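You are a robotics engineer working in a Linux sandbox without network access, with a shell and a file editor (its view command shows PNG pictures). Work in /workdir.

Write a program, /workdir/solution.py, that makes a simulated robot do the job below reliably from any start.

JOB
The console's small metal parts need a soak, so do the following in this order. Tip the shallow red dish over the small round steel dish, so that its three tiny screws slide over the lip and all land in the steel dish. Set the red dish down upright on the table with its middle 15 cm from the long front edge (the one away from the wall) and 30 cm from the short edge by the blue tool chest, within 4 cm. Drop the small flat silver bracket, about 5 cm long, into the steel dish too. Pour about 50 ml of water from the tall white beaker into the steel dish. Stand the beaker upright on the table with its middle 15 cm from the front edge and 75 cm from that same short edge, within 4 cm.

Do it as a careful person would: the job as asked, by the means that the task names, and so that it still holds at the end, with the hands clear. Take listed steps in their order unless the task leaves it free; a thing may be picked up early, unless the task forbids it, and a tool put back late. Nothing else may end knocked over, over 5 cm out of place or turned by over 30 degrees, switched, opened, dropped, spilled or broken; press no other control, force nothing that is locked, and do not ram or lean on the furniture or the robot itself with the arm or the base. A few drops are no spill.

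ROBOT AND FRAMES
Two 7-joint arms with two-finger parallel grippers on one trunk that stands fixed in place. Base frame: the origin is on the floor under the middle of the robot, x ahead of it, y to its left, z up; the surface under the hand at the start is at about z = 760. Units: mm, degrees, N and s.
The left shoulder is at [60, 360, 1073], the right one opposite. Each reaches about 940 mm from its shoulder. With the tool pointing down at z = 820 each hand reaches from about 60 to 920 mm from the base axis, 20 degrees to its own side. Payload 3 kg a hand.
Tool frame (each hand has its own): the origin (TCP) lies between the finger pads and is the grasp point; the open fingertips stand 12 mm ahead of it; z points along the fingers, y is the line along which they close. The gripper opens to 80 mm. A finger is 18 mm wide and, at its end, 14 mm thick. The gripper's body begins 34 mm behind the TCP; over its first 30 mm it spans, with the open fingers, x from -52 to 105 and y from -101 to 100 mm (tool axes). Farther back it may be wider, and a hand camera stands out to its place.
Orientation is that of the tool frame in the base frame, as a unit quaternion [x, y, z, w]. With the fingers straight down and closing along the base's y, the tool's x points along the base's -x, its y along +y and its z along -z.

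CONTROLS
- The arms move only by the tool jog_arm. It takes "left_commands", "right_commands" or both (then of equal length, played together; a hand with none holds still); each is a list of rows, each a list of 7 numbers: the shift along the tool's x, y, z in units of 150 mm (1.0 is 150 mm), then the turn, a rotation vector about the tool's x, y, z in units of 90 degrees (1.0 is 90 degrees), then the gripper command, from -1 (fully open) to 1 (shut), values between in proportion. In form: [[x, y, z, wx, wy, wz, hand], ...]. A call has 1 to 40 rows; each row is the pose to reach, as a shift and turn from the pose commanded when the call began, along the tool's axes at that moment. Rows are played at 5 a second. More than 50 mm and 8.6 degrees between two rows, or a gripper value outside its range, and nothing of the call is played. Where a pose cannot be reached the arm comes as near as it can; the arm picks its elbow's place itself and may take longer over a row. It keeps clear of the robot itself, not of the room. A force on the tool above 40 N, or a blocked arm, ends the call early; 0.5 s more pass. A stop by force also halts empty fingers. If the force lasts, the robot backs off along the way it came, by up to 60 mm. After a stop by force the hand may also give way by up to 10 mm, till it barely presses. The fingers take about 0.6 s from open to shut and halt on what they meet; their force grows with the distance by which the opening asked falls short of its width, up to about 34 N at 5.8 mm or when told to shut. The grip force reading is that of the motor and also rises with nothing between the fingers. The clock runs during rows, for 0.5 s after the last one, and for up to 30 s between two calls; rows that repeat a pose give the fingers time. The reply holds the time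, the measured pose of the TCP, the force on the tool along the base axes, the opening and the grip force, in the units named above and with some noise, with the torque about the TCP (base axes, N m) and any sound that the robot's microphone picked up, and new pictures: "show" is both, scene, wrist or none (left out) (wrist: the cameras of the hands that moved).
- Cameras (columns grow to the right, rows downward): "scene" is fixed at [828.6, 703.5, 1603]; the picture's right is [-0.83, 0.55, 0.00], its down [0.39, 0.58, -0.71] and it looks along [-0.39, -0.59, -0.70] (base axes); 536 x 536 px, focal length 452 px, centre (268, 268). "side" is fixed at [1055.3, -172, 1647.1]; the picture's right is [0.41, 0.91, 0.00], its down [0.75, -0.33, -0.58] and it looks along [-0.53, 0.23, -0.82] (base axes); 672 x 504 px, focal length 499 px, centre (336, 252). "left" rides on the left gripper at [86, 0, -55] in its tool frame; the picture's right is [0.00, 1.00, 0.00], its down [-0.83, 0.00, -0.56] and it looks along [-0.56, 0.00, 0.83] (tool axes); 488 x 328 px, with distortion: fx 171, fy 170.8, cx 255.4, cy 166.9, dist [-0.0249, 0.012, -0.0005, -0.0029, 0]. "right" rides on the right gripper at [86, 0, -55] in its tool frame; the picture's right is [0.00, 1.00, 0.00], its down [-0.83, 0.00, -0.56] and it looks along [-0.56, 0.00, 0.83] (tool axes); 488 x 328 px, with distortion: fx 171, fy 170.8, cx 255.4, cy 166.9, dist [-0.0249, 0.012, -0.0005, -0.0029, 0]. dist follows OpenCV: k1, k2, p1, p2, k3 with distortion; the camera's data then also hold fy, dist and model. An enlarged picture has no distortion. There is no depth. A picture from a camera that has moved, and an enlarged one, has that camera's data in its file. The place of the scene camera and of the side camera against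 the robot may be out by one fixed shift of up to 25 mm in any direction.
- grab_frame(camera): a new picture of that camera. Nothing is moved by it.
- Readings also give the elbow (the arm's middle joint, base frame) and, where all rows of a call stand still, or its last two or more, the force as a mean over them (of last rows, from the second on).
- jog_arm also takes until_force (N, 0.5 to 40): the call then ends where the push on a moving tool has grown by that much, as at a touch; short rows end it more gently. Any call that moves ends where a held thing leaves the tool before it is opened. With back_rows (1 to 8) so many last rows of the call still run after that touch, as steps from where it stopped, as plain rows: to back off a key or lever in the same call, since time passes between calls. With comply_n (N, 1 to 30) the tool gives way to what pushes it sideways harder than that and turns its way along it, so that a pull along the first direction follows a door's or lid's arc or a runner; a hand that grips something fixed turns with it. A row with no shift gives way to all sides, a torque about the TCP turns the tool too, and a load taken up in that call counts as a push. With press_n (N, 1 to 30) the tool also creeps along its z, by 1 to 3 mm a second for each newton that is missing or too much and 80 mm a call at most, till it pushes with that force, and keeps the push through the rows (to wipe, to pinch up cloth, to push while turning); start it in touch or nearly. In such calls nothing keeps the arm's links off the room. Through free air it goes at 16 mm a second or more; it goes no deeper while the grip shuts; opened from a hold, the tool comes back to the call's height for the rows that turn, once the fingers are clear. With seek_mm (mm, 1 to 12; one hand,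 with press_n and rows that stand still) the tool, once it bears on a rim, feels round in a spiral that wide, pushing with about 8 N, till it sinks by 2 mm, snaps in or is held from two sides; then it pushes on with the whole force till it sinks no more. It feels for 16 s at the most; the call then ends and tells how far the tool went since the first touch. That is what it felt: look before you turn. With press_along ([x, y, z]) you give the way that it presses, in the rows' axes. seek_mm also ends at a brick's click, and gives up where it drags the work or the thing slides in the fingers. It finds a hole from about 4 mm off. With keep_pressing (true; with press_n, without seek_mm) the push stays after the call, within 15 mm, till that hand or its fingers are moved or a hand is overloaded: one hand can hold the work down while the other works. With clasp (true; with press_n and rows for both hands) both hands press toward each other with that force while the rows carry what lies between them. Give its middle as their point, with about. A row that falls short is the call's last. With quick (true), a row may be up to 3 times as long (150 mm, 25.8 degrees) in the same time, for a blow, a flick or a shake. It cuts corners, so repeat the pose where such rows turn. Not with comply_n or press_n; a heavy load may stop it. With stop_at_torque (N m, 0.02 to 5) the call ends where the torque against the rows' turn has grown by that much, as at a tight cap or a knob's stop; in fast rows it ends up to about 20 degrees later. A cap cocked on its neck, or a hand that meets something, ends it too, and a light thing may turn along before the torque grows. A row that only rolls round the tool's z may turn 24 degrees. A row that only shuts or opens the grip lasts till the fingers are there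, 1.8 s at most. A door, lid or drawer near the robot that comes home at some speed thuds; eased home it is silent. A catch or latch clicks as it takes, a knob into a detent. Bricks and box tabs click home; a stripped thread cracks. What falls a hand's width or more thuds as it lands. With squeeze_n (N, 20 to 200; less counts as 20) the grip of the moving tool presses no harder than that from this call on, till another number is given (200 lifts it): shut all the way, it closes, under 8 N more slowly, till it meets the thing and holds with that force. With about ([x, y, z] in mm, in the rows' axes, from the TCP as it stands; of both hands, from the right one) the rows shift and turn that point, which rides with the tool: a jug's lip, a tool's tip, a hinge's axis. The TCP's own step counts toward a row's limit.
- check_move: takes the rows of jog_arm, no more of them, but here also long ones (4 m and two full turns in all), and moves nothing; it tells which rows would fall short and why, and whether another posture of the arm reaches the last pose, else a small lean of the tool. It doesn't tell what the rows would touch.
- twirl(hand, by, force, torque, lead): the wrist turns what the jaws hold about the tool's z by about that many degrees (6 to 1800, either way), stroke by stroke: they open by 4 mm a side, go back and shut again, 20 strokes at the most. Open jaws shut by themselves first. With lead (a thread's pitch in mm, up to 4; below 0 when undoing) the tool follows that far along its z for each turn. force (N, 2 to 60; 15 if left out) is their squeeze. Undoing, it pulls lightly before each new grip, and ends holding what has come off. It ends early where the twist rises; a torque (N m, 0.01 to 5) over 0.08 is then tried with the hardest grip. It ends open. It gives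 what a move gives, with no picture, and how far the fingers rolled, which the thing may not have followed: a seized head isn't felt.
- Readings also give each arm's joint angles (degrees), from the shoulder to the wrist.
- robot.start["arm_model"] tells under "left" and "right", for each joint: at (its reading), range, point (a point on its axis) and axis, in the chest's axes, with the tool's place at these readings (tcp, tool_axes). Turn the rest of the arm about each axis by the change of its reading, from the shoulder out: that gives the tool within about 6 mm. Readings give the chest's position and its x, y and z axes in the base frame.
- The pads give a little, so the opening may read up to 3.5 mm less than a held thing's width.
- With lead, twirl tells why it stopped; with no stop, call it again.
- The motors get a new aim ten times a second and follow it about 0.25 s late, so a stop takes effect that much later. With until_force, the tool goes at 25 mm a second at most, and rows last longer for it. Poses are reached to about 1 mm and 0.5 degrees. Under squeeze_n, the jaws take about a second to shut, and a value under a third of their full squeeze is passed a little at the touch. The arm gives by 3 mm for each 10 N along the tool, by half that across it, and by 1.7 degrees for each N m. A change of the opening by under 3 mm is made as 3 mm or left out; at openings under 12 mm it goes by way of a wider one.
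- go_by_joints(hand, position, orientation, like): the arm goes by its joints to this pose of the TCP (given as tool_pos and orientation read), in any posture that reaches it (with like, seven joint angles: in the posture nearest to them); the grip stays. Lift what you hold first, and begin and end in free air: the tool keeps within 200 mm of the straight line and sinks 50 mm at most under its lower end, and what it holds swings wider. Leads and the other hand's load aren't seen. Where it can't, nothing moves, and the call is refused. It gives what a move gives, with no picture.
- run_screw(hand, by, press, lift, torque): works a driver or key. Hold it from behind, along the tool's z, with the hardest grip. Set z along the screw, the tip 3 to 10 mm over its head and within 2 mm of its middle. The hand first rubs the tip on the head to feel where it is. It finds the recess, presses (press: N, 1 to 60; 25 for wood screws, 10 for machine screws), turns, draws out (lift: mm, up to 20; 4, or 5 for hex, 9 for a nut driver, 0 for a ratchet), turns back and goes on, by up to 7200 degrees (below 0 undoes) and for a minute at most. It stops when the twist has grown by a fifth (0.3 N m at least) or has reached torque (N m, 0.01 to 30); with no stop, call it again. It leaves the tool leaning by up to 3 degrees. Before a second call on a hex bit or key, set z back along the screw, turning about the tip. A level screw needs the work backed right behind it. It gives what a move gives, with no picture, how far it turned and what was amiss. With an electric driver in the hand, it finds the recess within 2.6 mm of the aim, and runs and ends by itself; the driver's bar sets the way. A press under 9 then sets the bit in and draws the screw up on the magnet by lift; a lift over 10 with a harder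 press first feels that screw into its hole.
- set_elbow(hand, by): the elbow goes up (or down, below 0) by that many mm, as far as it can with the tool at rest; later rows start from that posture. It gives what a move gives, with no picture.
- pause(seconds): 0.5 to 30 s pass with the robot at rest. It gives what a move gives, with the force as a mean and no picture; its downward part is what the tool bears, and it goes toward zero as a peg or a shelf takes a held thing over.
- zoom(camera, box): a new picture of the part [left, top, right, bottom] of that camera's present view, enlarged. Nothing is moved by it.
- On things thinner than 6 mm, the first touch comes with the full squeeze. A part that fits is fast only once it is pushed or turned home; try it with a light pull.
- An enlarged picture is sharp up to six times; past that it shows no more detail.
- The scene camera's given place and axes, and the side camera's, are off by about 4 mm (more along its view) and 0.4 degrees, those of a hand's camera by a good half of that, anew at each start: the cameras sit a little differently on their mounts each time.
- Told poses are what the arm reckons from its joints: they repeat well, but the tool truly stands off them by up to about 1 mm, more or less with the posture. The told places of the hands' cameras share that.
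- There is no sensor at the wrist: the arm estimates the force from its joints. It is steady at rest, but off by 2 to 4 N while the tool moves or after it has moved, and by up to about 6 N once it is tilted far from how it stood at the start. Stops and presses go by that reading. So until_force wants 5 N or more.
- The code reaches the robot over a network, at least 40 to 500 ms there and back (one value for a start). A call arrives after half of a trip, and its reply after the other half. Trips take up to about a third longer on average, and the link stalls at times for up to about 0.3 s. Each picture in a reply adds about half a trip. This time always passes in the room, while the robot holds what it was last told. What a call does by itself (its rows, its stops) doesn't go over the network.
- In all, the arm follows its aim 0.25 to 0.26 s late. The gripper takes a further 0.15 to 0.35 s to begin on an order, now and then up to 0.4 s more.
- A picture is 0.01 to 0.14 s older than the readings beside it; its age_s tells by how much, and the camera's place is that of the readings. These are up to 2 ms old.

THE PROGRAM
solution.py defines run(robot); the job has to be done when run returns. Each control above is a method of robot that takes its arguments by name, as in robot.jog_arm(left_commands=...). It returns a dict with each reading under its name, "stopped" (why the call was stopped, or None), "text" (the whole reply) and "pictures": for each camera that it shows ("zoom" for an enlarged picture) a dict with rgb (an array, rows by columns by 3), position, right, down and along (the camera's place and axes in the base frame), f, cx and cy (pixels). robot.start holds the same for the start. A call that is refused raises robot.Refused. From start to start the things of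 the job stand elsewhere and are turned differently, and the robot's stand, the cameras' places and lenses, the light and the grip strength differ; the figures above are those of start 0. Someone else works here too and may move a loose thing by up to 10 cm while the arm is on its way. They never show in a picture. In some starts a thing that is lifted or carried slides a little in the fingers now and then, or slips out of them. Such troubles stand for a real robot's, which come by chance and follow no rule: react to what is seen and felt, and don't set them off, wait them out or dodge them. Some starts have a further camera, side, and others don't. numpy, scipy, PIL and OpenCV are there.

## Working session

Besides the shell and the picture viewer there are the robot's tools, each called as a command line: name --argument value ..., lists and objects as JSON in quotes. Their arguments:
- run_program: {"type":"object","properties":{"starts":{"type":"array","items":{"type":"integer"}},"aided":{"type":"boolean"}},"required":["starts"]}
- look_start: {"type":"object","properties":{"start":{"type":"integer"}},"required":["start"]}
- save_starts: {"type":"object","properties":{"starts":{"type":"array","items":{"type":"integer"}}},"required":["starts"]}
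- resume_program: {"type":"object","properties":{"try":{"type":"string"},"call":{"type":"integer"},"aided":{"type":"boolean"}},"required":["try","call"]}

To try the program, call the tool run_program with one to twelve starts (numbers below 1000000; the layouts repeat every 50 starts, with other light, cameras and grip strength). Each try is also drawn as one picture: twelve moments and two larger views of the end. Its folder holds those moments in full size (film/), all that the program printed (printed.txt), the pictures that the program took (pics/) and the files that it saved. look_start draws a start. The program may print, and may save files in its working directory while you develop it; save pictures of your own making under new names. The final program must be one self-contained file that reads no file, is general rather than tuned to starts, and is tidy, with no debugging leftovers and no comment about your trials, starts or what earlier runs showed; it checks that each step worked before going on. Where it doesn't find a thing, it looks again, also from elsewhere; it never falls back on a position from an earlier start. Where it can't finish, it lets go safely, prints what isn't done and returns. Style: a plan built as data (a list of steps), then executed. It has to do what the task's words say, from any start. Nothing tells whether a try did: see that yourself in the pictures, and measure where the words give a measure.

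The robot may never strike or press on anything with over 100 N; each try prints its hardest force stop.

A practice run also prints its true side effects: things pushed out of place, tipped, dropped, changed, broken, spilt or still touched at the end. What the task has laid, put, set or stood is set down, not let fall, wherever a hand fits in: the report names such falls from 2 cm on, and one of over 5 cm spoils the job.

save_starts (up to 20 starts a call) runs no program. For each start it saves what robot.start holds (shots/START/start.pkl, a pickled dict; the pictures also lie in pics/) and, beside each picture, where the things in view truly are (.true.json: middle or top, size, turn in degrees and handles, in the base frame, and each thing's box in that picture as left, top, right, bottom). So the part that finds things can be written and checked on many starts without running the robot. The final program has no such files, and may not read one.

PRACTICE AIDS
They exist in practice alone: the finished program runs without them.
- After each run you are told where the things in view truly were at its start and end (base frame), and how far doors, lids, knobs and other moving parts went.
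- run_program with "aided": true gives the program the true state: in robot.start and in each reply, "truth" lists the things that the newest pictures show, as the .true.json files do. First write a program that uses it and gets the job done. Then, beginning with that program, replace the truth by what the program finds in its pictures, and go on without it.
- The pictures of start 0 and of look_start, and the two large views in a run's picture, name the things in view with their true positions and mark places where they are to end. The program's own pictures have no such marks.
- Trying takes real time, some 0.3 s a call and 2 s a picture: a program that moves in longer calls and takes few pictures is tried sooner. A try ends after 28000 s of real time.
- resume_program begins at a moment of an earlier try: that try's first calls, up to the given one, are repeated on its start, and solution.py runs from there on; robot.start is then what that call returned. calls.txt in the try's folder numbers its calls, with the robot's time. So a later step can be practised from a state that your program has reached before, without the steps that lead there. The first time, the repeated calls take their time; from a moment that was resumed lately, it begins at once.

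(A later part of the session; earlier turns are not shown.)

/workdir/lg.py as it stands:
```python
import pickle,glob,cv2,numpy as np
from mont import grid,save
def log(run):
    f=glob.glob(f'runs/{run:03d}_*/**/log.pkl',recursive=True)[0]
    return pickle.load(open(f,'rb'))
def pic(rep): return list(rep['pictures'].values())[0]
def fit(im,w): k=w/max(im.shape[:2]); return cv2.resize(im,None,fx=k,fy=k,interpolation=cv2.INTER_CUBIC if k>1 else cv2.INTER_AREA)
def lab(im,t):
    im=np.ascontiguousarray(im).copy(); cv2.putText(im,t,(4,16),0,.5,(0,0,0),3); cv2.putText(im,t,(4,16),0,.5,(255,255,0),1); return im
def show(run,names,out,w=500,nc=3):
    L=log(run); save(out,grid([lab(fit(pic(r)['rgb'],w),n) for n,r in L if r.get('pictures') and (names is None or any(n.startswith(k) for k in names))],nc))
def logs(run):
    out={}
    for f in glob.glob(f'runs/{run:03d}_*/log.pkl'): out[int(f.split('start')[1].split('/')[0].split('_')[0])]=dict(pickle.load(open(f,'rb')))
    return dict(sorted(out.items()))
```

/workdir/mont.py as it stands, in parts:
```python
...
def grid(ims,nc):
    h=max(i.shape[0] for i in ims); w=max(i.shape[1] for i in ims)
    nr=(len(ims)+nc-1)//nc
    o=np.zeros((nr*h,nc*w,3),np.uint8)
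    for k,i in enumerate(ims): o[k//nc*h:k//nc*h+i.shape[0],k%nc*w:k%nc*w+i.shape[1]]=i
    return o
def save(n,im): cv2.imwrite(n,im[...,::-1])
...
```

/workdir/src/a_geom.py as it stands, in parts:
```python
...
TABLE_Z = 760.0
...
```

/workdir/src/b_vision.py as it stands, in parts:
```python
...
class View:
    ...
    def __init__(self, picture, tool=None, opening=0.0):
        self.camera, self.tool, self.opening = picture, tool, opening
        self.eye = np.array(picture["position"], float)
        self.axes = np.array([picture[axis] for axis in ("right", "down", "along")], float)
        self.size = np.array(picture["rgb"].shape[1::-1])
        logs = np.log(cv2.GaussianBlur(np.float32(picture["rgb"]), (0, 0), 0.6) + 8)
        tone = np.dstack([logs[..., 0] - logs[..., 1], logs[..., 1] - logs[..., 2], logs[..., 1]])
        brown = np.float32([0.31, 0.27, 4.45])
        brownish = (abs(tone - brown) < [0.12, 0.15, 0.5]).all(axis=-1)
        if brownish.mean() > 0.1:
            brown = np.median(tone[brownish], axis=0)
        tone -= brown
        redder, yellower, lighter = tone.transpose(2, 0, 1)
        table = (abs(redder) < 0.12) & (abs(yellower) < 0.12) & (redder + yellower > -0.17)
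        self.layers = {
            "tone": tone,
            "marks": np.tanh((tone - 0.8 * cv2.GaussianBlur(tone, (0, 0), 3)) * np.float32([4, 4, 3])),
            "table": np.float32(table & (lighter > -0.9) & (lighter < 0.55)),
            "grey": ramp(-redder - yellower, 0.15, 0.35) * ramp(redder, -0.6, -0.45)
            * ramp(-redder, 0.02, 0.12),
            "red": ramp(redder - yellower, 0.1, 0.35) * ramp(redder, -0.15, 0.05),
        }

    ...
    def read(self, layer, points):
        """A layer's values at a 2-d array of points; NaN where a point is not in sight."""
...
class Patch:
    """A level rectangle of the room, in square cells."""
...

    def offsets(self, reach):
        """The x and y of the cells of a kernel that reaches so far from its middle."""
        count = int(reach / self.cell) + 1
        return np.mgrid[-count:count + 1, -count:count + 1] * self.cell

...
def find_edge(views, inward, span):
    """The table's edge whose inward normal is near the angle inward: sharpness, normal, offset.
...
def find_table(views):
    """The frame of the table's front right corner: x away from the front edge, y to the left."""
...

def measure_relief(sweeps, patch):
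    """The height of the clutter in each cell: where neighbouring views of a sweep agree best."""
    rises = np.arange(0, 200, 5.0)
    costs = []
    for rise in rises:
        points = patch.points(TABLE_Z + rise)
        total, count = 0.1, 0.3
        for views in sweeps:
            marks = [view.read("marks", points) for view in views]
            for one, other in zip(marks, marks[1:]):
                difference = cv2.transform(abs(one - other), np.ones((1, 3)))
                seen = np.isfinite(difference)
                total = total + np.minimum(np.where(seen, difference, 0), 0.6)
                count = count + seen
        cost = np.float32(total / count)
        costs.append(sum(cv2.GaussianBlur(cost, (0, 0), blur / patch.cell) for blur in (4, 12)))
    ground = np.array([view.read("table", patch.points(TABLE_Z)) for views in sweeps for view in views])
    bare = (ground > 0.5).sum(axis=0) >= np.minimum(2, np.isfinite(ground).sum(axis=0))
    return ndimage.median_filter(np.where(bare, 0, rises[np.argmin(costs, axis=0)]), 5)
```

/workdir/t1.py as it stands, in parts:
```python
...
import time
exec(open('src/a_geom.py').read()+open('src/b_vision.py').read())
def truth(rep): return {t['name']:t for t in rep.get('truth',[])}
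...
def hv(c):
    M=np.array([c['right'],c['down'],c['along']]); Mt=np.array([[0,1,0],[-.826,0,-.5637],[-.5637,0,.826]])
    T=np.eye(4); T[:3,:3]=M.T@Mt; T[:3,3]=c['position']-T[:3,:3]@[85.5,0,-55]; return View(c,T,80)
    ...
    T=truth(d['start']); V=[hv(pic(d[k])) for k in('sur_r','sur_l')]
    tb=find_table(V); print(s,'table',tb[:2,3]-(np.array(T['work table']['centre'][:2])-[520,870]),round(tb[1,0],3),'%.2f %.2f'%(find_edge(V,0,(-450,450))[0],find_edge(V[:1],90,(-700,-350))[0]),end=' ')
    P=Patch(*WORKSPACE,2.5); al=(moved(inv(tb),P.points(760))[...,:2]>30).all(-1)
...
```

View /workdir/v/a.png

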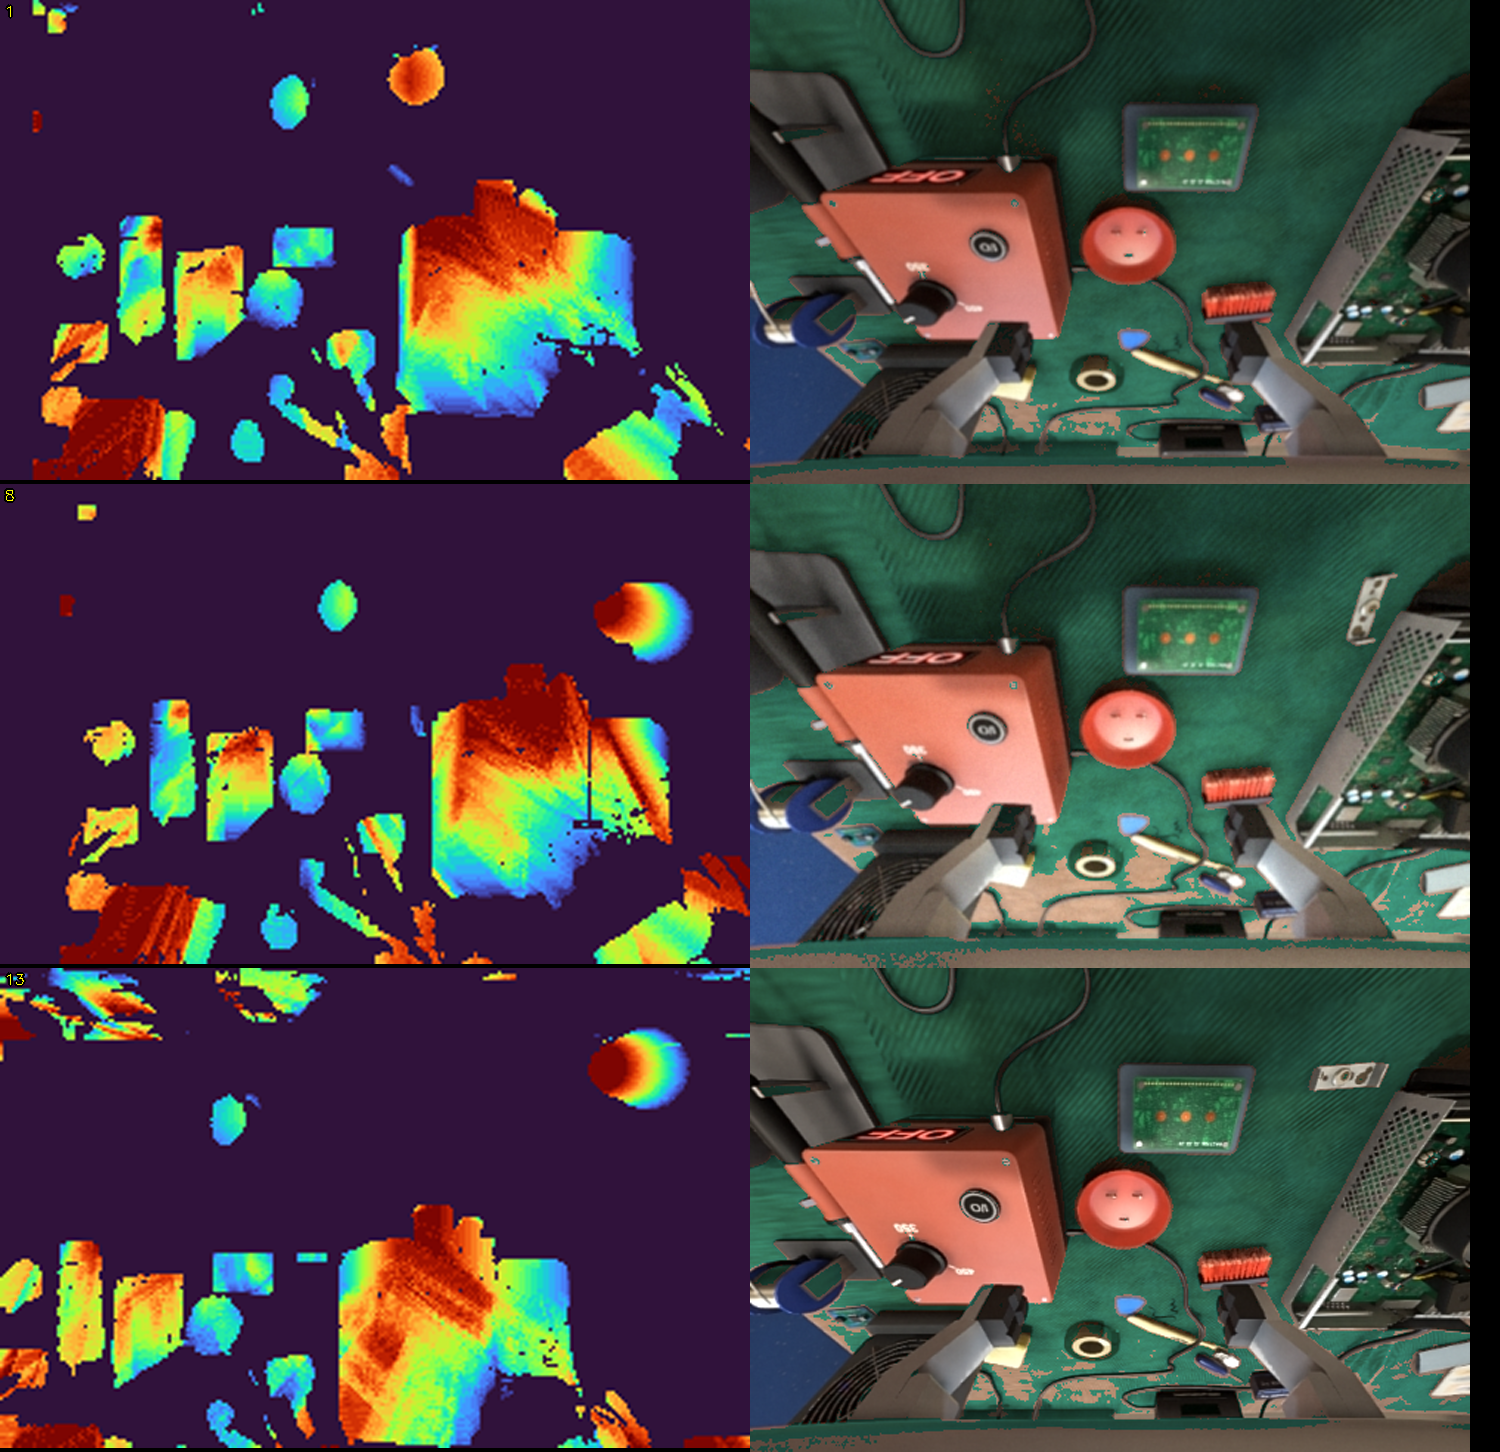

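```bash
cd /workdir && cat > t2.py <<'E'
from t1 import *
for s,d in logs(6).items():
    T=truth(d['start']); V=[hv(pic(d[k])) for k in('sur_r',)]
    tb=find_table(V); print(s,'table',tb[:2,3]-(np.array(T['work table']['centre'][:2])-[520,870]),round(tb[1,0],3),'%.2f %.2f'%(find_edge(V,0,(-450,500))[0],find_edge(V,90,(-750,-380))[0]))
D=logs(8); ims=[]
for s,d in D.items():
    T=truth(d['start']); S=[[hv(pic(d[k])) for k in d if k[0]==h] for h in 'rl']; V=S[0]+S[1]
    f=np.array(T['work table']['centre'][:2])-[520,870]
    t0=time.time();P=Patch(f+(150,100),f+(650,1100),2.5); H=measure_relief(S,P); print(time.time()-t0)
    im=fit(cv2.applyColorMap(np.uint8(H*1.27),cv2.COLORMAP_TURBO)[...,::-1],800).copy()
    for i in range(4,200,10):
        for j in range(10,400,14):
            if H[i,j]>0: cv2.putText(im,str(int(H[i,j])),(j*2-8,i*2+4),0,.33,(255,255,255),1)
    ims.append(lab(im,str(s)))
save('v/a.png',grid(ims,2))
E
python3 t2.py
```

```text
0 table [10.   1.2] 0.0 0.64 0.76
1 table [ 7.  -0.4] -0.009 0.72 0.72
2 table [10.  -0.4] 0.0 0.71 0.71
4 table [14.   7.1] 0.0 0.64 0.70
8 table [9.5 3.2] -0.009 0.76 0.66
13 table [ 8.  -2.5] 0.0 0.60 0.78
3.694422721862793
3.3532259464263916
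3.5833330154418945
```

View /workdir/v/a.png

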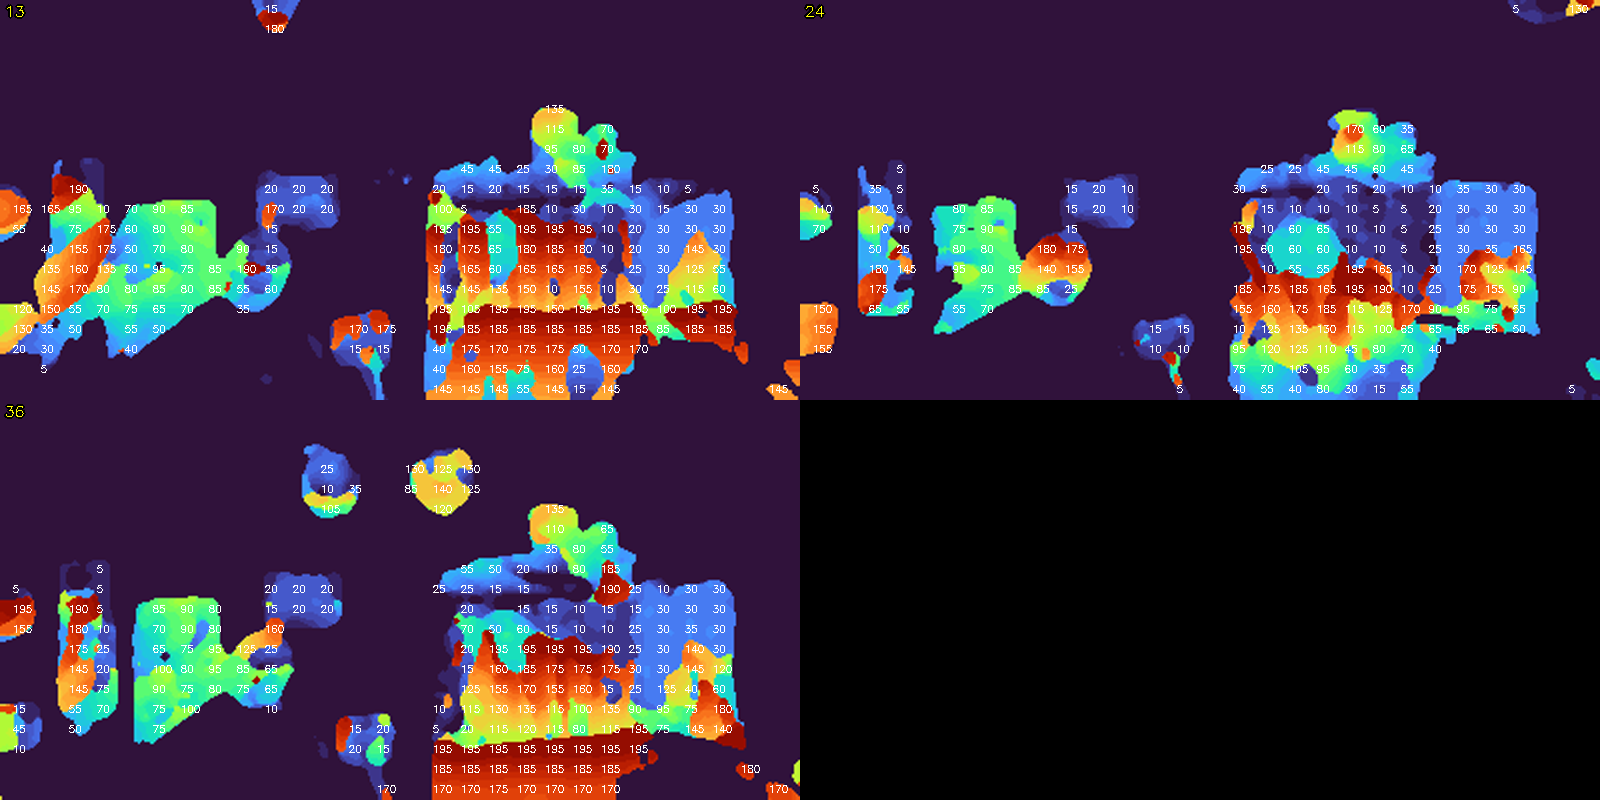

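```bash
cd /workdir && python3 - <<'E'
s=open('src/b_vision.py').read()
a=s.index('def measure_relief')
s=s[:a]+'''def surface_points(view, neighbours):
    """Points on the clutter: along each sight line, where a neighbouring view shows the same."""
    patch = Patch(view.eye[:2] + (-120, -330), view.eye[:2] + (430, 330), 2.5)
    ground = patch.points(TABLE_Z)
    upward = (view.eye - ground) / (view.eye[2] - TABLE_Z)
    marks = view.read("marks", ground)
    rises = np.arange(0, 200, 5.0)
    costs = []
    for rise in rises:
        sides = []
        for other in neighbours:
            difference = abs(other.read("marks", ground + rise * upward) - marks)
            difference = np.fmin(cv2.transform(difference, np.ones((1, 3))), 0.8)
            sides.append(sum(cv2.GaussianBlur(difference, (0, 0), blur) for blur in (1.5, 4)))
        costs.append(np.min(sides, axis=0) + 0.3 * np.max(sides, axis=0))
    costs = np.array(costs)
    rise = rises[costs.argmin(axis=0)]
    rival = np.where(abs(rises[:, None, None] - rise) > 15, costs, np.inf).min(axis=0)
    sure = (costs.min(axis=0) < 0.8 * rival) & (view.read("table", ground) < 0.5)
    return (ground + rise[..., None] * upward)[sure]


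def measure_relief(sweeps, patch):
    """The clutter's height over the table in each cell, as at least two views find it."""
    maps = []
    for views in sweeps:
        for index, view in enumerate(views):
            neighbours = views[max(index - 1, 0):index] + views[index + 1:index + 2]
            points = surface_points(view, neighbours)
            see_through = sum(other.read("table", points[None])[0] > 0.9 for other in views)
            points = points[see_through < 2]
            heights = np.zeros((patch.x.size, patch.y.size))
            np.maximum.at(heights, patch.cells(points), points[:, 2] - TABLE_Z)
            maps.append(ndimage.grey_closing(heights, 3))
    return ndimage.grey_closing(ndimage.median_filter(np.sort(maps, axis=0)[-2], 3), 5)


'''
s=s.replace('''    def offsets(self''','''    def cells(self, points):
        """Row and column of the cells nearest to the points."""
        first, last = (self.x[0, 0], self.y[0, 0]), (self.x.size - 1, self.y.size - 1)
        index = np.clip(np.rint((points[..., :2] - first) / self.cell), 0, last).astype(int)
        return index[..., 0], index[..., 1]

    def offsets(self''').replace("(lighter > -0.9)","(lighter > -0.65)")
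open('src/b_vision.py','w').write(s)
E
cat > t2.py <<'E'
from t1 import *
D=logs(8); ims=[]
def draw(H,s):
    im=cv2.resize(cv2.applyColorMap(np.uint8(H*1.27),cv2.COLORMAP_TURBO)[...,::-1],None,fx=4,fy=4,interpolation=0).copy()
    for i in range(2,H.shape[0],5):
        for j in range(5,H.shape[1],7):
            if H[i,j]>0: cv2.putText(im,str(int(H[i,j])),(j*4-8,i*4+4),0,.33,(255,255,255),1)
    return lab(im,str(s))
for s,d in D.items():
    T=truth(d['start']); S=[[hv(pic(d[k])) for k in d if k[0]==h] for h in 'rl']; V=S[0]+S[1]
    f=np.array(T['work table']['centre'][:2])-[520,870]
    t0=time.time();P=Patch(f+(150,100),f+(650,1100),5); H=measure_relief(S,P); print(time.time()-t0)
    ims.append(draw(H,s))
save('v/a.png',grid(ims,2))
E
python3 t2.py
```

```text
4.506317615509033
4.047490835189819
4.126436471939087
```

View /workdir/v/a.png

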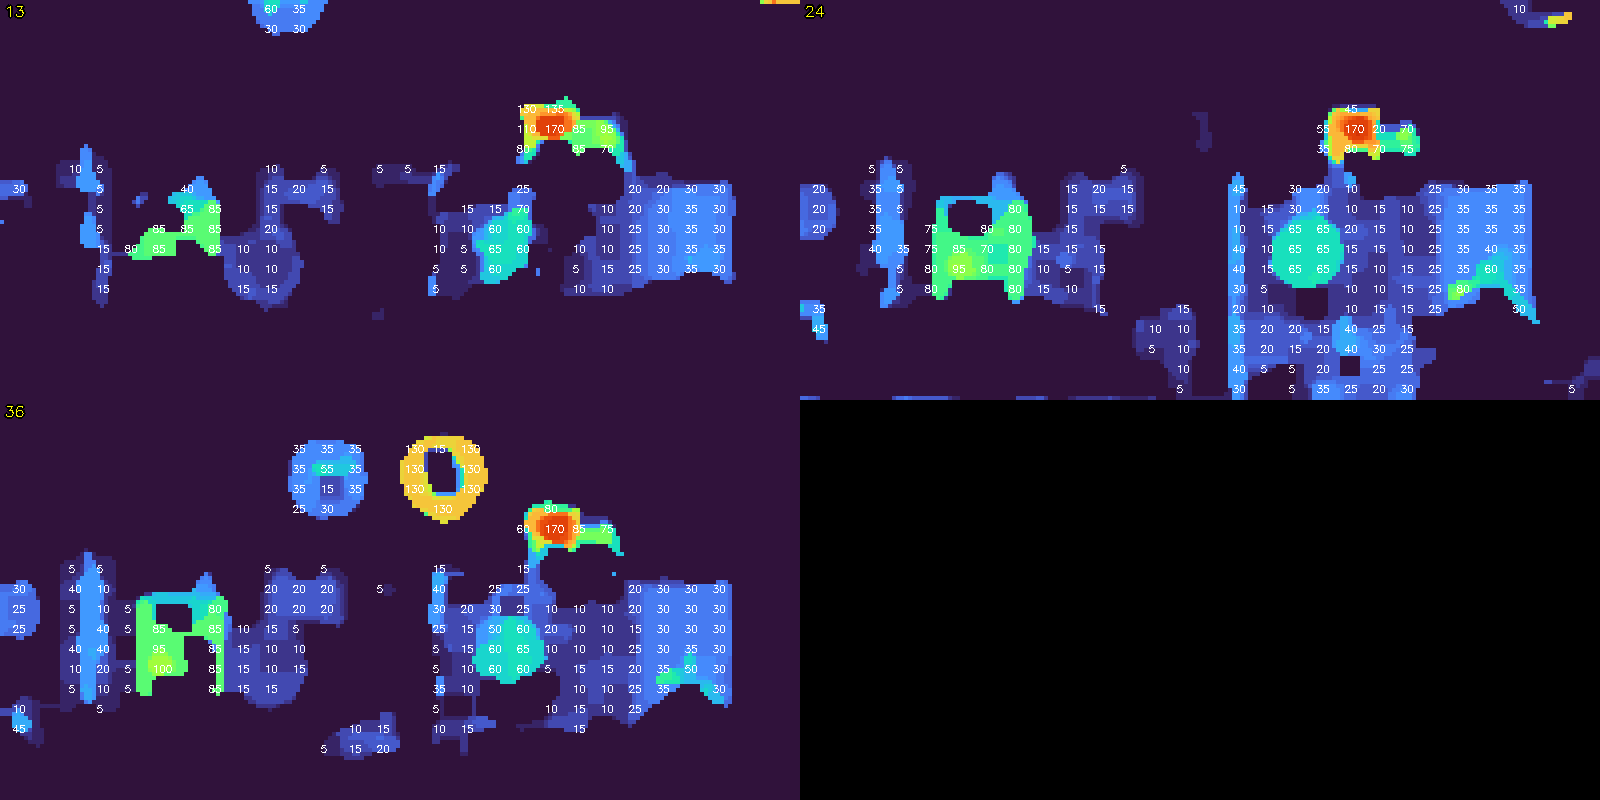

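```bash
cd /workdir && ls && ls dev src && cat src/a_geom.py
```

```text
dev
lg.py
m1.py
m2.py
m3.py
m4.py
mont.py
pics
runs
shots
solution.py
src
start0
t1.py
t2.py
tt.py
v
dev:
base.py
e1.py
e2.py
e3.py
e4.py
e5.py
e6.py

src:
a_geom.py
b_vision.py
"""Put the console's screws and bracket into the steel dish and add 50 ml of water.

The job is the list PLAN at the end of this file. Lengths are in mm, angles in
degrees, and poses are 4 x 4 matrices in the robot's base frame.
"""
from dataclasses import dataclass
from itertools import product

import cv2
import numpy as np
from numpy.linalg import inv, norm
from scipy import ndimage, optimize
from scipy.spatial.transform import Rotation

TABLE_Z = 760.0


class Setback(Exception):
    """A step did not work this time and may be tried again."""


class Unfinished(Exception):
    """The job cannot be taken any further."""


# ---------------------------------------------------------------- geometry

def shift(x, y, z):
    pose = np.eye(4)
    pose[:3, 3] = x, y, z
    return pose


def turn(axis, angle):
    pose = np.eye(4)
    pose[:3, :3] = Rotation.from_euler(axis, angle, degrees=True).as_matrix()
    return pose


DOWN = turn("y", 180)


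def raised(pose, by):
    return shift(0, 0, by) @ pose


def at_height(pose, z):
    return raised(pose, z - pose[2, 3])


def moved(pose, points):
    return np.asarray(points, float) @ pose[:3, :3].T + pose[:3, 3]


def xyz(x, y, z):
    return np.stack(np.broadcast_arrays(x, y, z), axis=-1).astype(float)


def around(radius, angle, z=0.0):
    return xyz(radius * np.cos(np.radians(angle)), radius * np.sin(np.radians(angle)), z)


def rotation_between(a, b):
    """The rotation vector that turns pose a into pose b, in a's axes."""
    return Rotation.from_matrix(a[:3, :3].T @ b[:3, :3]).as_rotvec(degrees=True)


def apart(a, b):
    """Distance and angle between two poses."""
    return norm(a[:3, 3] - b[:3, 3]), norm(rotation_between(a, b))


def blend(a, b, share):
    pose = shift(*(a[:3, 3] + share * (b[:3, 3] - a[:3, 3])))
    part = Rotation.from_rotvec(share * rotation_between(a, b), degrees=True)
    pose[:3, :3] = a[:3, :3] @ part.as_matrix()
    return pose


def stepped(start, poses, step, swing):
    """The way from start through the poses, in steps of at most step mm and swing degrees."""
    way = []
    for a, b in zip([start, *poses], poses):
        distance, angle = apart(a, b)
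        count = max(1, int(np.ceil(max(distance / step, angle / swing))))
        way += [blend(a, b, (k + 1) / count) for k in range(count)]
    return way


def tilt_of(pose):
    return np.degrees(np.arccos(np.clip(pose[2, 2], -1, 1)))


def box_points(xs, ys, zs):
    axes = [np.linspace(low, high, 2 + int((high - low) / 15)) for low, high in (xs, ys, zs)]
    return np.array(list(product(*axes)))


# ---------------------------------------------------------------- the things

@dataclass(frozen=True)
class Vessel:
    """A round vessel. Its frame lies in the middle of its rim, with z up."""
    name: str
    colour: str
    radius: float
    foot_radius: float
    height: float
    wall: float

    @property
    def flare(self):
        return np.degrees(np.arctan2(self.radius - self.foot_radius, self.height))

    def outer(self, depth):
        return self.radius - (self.radius - self.foot_radius) * depth / self.height

    def inner(self, depth):
        return self.outer(depth) - self.wall

    def outline(self):
        depth = np.linspace(0, self.height, 3 + int(self.height / 10))[:, None]
        return around(self.outer(depth), np.arange(0, 360, 15), -depth).reshape(-1, 3)

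    def volume(self, level, tilt=0.0):
        """Millilitres under a surface that meets the wall's low side level mm under the rim."""
        depth = np.linspace(level, self.height - self.wall, 500)
        radius = self.inner(depth)
        chord = self.inner(level) - (depth - level) / max(np.tan(np.radians(tilt)), 1e-9)
        half = np.arccos(np.clip(chord / radius, -1, 1))
        area = radius ** 2 * (half - np.sin(2 * half) / 2)
        return area.mean() * (depth[-1] - depth[0]) / 1000

    def brim_tilt(self, millilitres):
        """The tilt at which so much water just reaches the lip."""
        tilts = np.arange(88, 0, -0.5)
        return np.interp(millilitres, [self.volume(0, tilt) for tilt in tilts], tilts)


@dataclass(frozen=True)
class Plate:
    """A small flat part. Its frame lies in the middle of its top, with x along it."""
    name: str
    length: float
    width: float
    height: float

    def outline(self):
        x, y = self.length / 2, self.width / 2
        return box_points((-x, x), (-y, y), (-self.height, 0))


RED_DISH = Vessel("red dish", "red", radius=42, foot_radius=34.3, height=19, wall=1.6)
STEEL_DISH = Vessel("steel dish", "grey", radius=45, foot_radius=42, height=35, wall=1)
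BEAKER = Vessel("beaker", "grey", radius=48, foot_radius=44.3, height=130, wall=2.2)
BRACKET = Plate("bracket", length=44, width=14, height=10)
```

```bash
cd /workdir && cat src/b_vision.py
```

```text
# ---------------------------------------------------------------- pictures

def ramp(value, low, high):
    return np.clip((value - low) / (high - low), 0, 1)


class View:
    """A picture that is read at points in space.

    Its layers hold, per pixel, the tone (log red/green, log green/blue, log green, each
    less that of the brown table top) and how far the pixel is table, grey or red.
    """

    def __init__(self, picture, tool=None, opening=0.0):
        self.camera, self.tool, self.opening = picture, tool, opening
        self.eye = np.array(picture["position"], float)
        self.axes = np.array([picture[axis] for axis in ("right", "down", "along")], float)
        self.size = np.array(picture["rgb"].shape[1::-1])
        logs = np.log(cv2.GaussianBlur(np.float32(picture["rgb"]), (0, 0), 0.6) + 8)
        tone = np.dstack([logs[..., 0] - logs[..., 1], logs[..., 1] - logs[..., 2], logs[..., 1]])
        brown = np.float32([0.31, 0.27, 4.45])
        brownish = (abs(tone - brown) < [0.12, 0.15, 0.5]).all(axis=-1)
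        if brownish.mean() > 0.1:
            brown = np.median(tone[brownish], axis=0)
        tone -= brown
        redder, yellower, lighter = tone.transpose(2, 0, 1)
        table = (abs(redder) < 0.12) & (abs(yellower) < 0.12) & (redder + yellower > -0.17)
        self.layers = {
            "tone": tone,
            "marks": np.tanh((tone - 0.8 * cv2.GaussianBlur(tone, (0, 0), 3)) * np.float32([4, 4, 3])),
            "table": np.float32(table & (lighter > -0.65) & (lighter < 0.55)),
            "grey": ramp(-redder - yellower, 0.15, 0.35) * ramp(redder, -0.6, -0.45)
            * ramp(-redder, 0.02, 0.12),
            "red": ramp(redder - yellower, 0.1, 0.35) * ramp(redder, -0.15, 0.05),
        }

    def pixels(self, points):
        camera = self.camera
        local = (np.asarray(points, float) - self.eye) @ self.axes.T
        depth = np.maximum(local[..., 2], 1.0)
        x, y = local[..., 0] / depth, local[..., 1] / depth
        if camera.get("dist") is not None:
            k1, k2, p1, p2, k3 = camera["dist"]
            r2 = x * x + y * y
            gain = 1 + r2 * (k1 + r2 * (k2 + r2 * k3))
            x, y = (x * gain + 2 * p1 * x * y + p2 * (r2 + 2 * x * x),
                    y * gain + p1 * (r2 + 2 * y * y) + 2 * p2 * x * y)
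        return np.stack([camera["cx"] + camera["f"] * x,
                         camera["cy"] + camera.get("fy", camera["f"]) * y], axis=-1)

    def behind_hand(self, points):
        """Which points the camera's own fingers and gripper body hide."""
        hidden = np.zeros(points.shape[:-1], bool)
        if self.tool is not None:
            eye = moved(inv(self.tool), self.eye)
            rays = moved(inv(self.tool), points) - eye
            for face in (10, -10):
                share = (face - eye[0]) / np.minimum(rays[..., 0], -1e-6)
                y, z = eye[1] + share * rays[..., 1], eye[2] + share * rays[..., 2]
                beside = abs(y) - self.opening / 2
                finger = (z < 16) & (beside > -3) & (beside < 18 + 14 * ramp(-z, 0, 20))
                hidden |= (share < 1) & (finger | (z < -31 - face / 5))
        return hidden

    def read(self, layer, points):
        """A layer's values at a 2-d array of points; NaN where a point is not in sight."""
        where = self.pixels(points)
        lost = ((where < 1) | (where > self.size - 1)).any(axis=-1) | self.behind_hand(points)
        where = np.float32(np.clip(where, 0, self.size) - 0.5)
        values = cv2.remap(self.layers[layer], where[..., 0], where[..., 1], cv2.INTER_LINEAR)
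        values[lost] = np.nan
        return values


class Patch:
    """A level rectangle of the room, in square cells."""

    def __init__(self, low, high, cell):
        self.cell = cell
        self.x = np.arange(low[0], high[0], cell)[:, None]
        self.y = np.arange(low[1], high[1], cell)[None, :]

    @classmethod
    def about(cls, pose, reach, cell):
        return cls(pose[:2, 3] - reach, pose[:2, 3] + reach, cell)

    def points(self, z):
        return xyz(self.x, self.y, z)

    def cells(self, points):
        """Row and column of the cells nearest to the points."""
        first, last = (self.x[0, 0], self.y[0, 0]), (self.x.size - 1, self.y.size - 1)
        index = np.clip(np.rint((points[..., :2] - first) / self.cell), 0, last).astype(int)
        return index[..., 0], index[..., 1]

    def offsets(self, reach):
        """The x and y of the cells of a kernel that reaches so far from its middle."""
        count = int(reach / self.cell) + 1
        return np.mgrid[-count:count + 1, -count:count + 1] * self.cell

    def peak(self, score):
        row, column = np.unravel_index(np.argmax(score), score.shape)
        return score[row, column], self.x[row, 0], self.y[0, column]


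WORKSPACE = ((100, -800), (1050, 800))


def correlate(image, kernel):
    return cv2.filter2D(np.float32(np.nan_to_num(image)), -1, np.float32(kernel),
                        borderType=cv2.BORDER_CONSTANT)


def mean_over(image, mask):
    return correlate(image, mask / mask.sum())


# ---------------------------------------------------------------- finding things

def find_edge(views, inward, span):
    """The table's edge whose inward normal is near the angle inward: sharpness, normal, offset.

    The edge is the sharp line at which the longest stretch of plain table top begins.
    """
    offsets = np.arange(-900, 700, 2.0)[:, None]
    best = (0.0, None, None)
    for angle in inward + np.arange(-12, 12.1, 0.5):
        points = moved(turn("z", angle), xyz(offsets, np.arange(*span, 10), TABLE_Z))
        tone = np.hstack([view.read("tone", points) for view in views]) * [3, 3, 1]
        table = np.hstack([view.read("table", points) for view in views]) > 0.5
        step = norm(np.roll(tone, 2, axis=0) - np.roll(tone, -2, axis=0), axis=-1)
        seen = np.maximum(np.isfinite(step).sum(axis=1), 15)
        sharp = np.nansum(ramp(step, 0.15, 0.45), axis=1) / seen
        stretches, count = ndimage.label((sharp < 0.4) & (table.sum(axis=1) / seen > 0.5))
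        if count:
            first = np.argmax(stretches == 1 + np.bincount(stretches)[1:].argmax())
            line = sharp * (abs(np.arange(len(sharp)) - first + 2) <= 2)
            if line.sum() / 5 > best[0]:
                best = (line.sum() / 5, around(1, angle)[:2], offsets[line.argmax(), 0])
    return best


def find_table(views):
    """The frame of the table's front right corner: x away from the front edge, y to the left."""
    rightmost = sorted(views, key=lambda view: view.eye[1])[:2]
    sharp_front, front, front_offset = find_edge(views, 0, (-450, 500))
    sharp_side, side, side_offset = find_edge(rightmost, 90, (-750, -380))
    if min(sharp_front, sharp_side) < 0.4 or abs(front @ side) > 0.07:
        return None
    corner = np.linalg.solve([front, side], [front_offset, side_offset])
    return shift(*corner, TABLE_Z) @ turn("z", np.degrees(np.arctan2(front[1], front[0])))


def spot_vessel(views, patch, allowed, vessel):
    """Where a round rim of the vessel's size, height and colour shows best: score and pose."""
    x, y = patch.offsets(vessel.radius + 14)
    radius, bearing = np.hypot(x, y), np.arctan2(y, x)
    rim = np.exp(-((radius - vessel.radius) / 2.5) ** 2)
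    rim /= rim.sum()
    outside = abs(radius - vessel.radius - 9) < 4
    points = patch.points(TABLE_Z + vessel.height)
    score = 0
    for view in views:
        tone = view.read("tone", points) * [3, 3, 1]
        dx, dy = np.gradient(tone, patch.cell, axis=(0, 1))
        energy = (dx * dx + dy * dy).sum(axis=-1) + 0.04 ** 2
        roundness = (correlate((dx * dx - dy * dy).sum(axis=-1) / energy, rim * np.cos(2 * bearing))
                     + correlate((2 * dx * dy).sum(axis=-1) / energy, rim * np.sin(2 * bearing)))
        colour = view.read(vessel.colour, points)
        filled = mean_over(colour, radius < vessel.radius - 2) - 0.7 * mean_over(colour, outside)
        found = np.maximum(roundness, 0) * np.maximum(filled, 0)
        score += (found + 3 * ndimage.maximum_filter(found, 3)) / (4 * len(views))
    best, x, y = patch.peak(score * allowed)
    return best, shift(x, y, TABLE_Z + vessel.height)


def spot_plate(views, patch, allowed, plate, angles=range(0, 180, 15)):
    """Where a silvery strip of the plate's size lies on bare table: score and pose."""
    x, y = patch.offsets(plate.length / 2 + 20)
    points = patch.points(TABLE_Z + 2)
    layers = []
    for view in views:
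        silver = view.read("grey", points) * ramp(view.read("tone", points)[..., 2], -0.3, 0.1)
        layers.append((silver, view.read("table", points)))
    found = []
    for angle in angles:
        along, across, _ = np.moveaxis(abs(moved(turn("z", -angle), xyz(x, y, 0))), -1, 0)
        beyond = np.maximum(along - plate.length / 2, across - plate.width / 2)
        strip = ramp(-beyond, -patch.cell / 2, patch.cell / 2)
        score = 0
        for silver, table in layers:
            filled = (np.sqrt(np.maximum(mean_over(silver, strip * (along < plate.length / 4))
                                         * mean_over(silver, strip * (along >= plate.length / 4)), 0))
                      - mean_over(silver, (beyond < 6) * (1 - strip)))
            score += np.maximum(filled, 0) * mean_over(table, abs(beyond - 9) < 3) ** 3 / len(views)
        found.append((*patch.peak(score * allowed), angle))
    best, x, y, angle = max(found)
    return best, shift(x, y, TABLE_Z + plate.height) @ turn("z", angle)


def fit_rim(view, vessel, pose, spans=(7, 3, 1.5), may_tilt=False):
    """Refine a vessel's pose on the outer edge of its rim; also the share of the rim that fits."""
    angles = np.arange(0, 360, 2.0)
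    contrast = {RED_DISH: (1, -0.5, 0), STEEL_DISH: (-1, -1, 0), BEAKER: (-1, -1, 1)}[vessel]
    for span in spans:
        radii, cell = np.linspace(vessel.radius - span, vessel.radius + span, 61, retstep=True)
        signal = view.read("tone", moved(pose, around(radii, angles[:, None]))) @ contrast
        seen = np.isfinite(signal).all(axis=1)
        if seen.mean() < 0.3:
            return pose, 0.0
        fall = -ndimage.gaussian_filter1d(signal[seen], 0.4 / cell, axis=1, order=1)
        rays = moved(pose, around(radii[fall.argmax(axis=1)], angles[seen])) - view.eye

        def varied(change, pose=pose):
            lean = turn("xy", change[3:]) if may_tilt else np.eye(4)
            return pose @ shift(*change[:3]) @ lean

        def misfit(change, rays=rays, varied=varied):
            normal, middle = varied(change)[:3, 2:].T
            hits = view.eye + rays * ((middle - view.eye) @ normal / (rays @ normal))[:, None]
            return norm(hits - middle, axis=1) - vessel.radius

        fit = optimize.least_squares(misfit, np.zeros(5 if may_tilt else 3), loss="cauchy",
                                     f_scale=span / 6)
        pose = varied(fit.x)
    return pose, np.mean(abs(fit.fun) < 0.5)


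def water_level(view, vessel, pose):
    """How far under the rim the far wall turns darker and bluer, or None if it nowhere does."""
    away = moved(inv(pose), view.eye)
    angles = np.degrees(np.arctan2(-away[1], -away[0])) + np.arange(-60, 61)
    depths, cell = np.linspace(8, vessel.height - 12, 1000, retstep=True)
    wall = around(vessel.inner(depths[:, None]), angles, -depths[:, None])
    tone = view.read("tone", moved(pose, wall))
    mouth = away + (wall - away) * (away[2] / (away[2] + depths))[:, None, None]
    tone[norm(mouth, axis=-1) > vessel.inner(0) - 3] = np.nan
    fine, broad = (np.nan_to_num(ndimage.gaussian_filter1d(tone, blur / cell, axis=0, order=1))
                   / cell for blur in (0.5, 1.2))
    darker = np.clip(-fine[..., 2], -0.08, 0.08).mean(axis=1)
    bluer = -(broad[..., 0] + broad[..., 1] / 2).mean(axis=1)
    line = np.argmax(darker * (abs(depths - depths[bluer.argmax()]) < 2))
    return depths[line] if bluer.max() > 0.004 and darker[line] > 0.01 else None


def surface_points(view, neighbours):
    """Points on the clutter: along each sight line, where a neighbouring view shows the same."""
    patch = Patch(view.eye[:2] + (-120, -330), view.eye[:2] + (430, 330), 2.5)
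    ground = patch.points(TABLE_Z)
    upward = (view.eye - ground) / (view.eye[2] - TABLE_Z)
    marks = view.read("marks", ground)
    rises = np.arange(0, 200, 5.0)
    costs = []
    for rise in rises:
        sides = []
        for other in neighbours:
            difference = abs(other.read("marks", ground + rise * upward) - marks)
            difference = np.fmin(cv2.transform(difference, np.ones((1, 3))), 0.8)
            sides.append(sum(cv2.GaussianBlur(difference, (0, 0), blur) for blur in (1.5, 4)))
        costs.append(np.min(sides, axis=0) + 0.3 * np.max(sides, axis=0))
    costs = np.array(costs)
    rise = rises[costs.argmin(axis=0)]
    rival = np.where(abs(rises[:, None, None] - rise) > 15, costs, np.inf).min(axis=0)
    sure = (costs.min(axis=0) < 0.8 * rival) & (view.read("table", ground) < 0.5)
    return (ground + rise[..., None] * upward)[sure]


def measure_relief(sweeps, patch):
    """The clutter's height over the table in each cell, as at least two views find it."""
    maps = []
    for views in sweeps:
        for index, view in enumerate(views):
            neighbours = views[max(index - 1, 0):index] + views[index + 1:index + 2]
            points = surface_points(view, neighbours)
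            see_through = sum(other.read("table", points[None])[0] > 0.9 for other in views)
            points = points[see_through < 2]
            heights = np.zeros((patch.x.size, patch.y.size))
            np.maximum.at(heights, patch.cells(points), points[:, 2] - TABLE_Z)
            maps.append(ndimage.grey_closing(heights, 3))
    return ndimage.grey_closing(ndimage.median_filter(np.sort(maps, axis=0)[-2], 3), 5)
```

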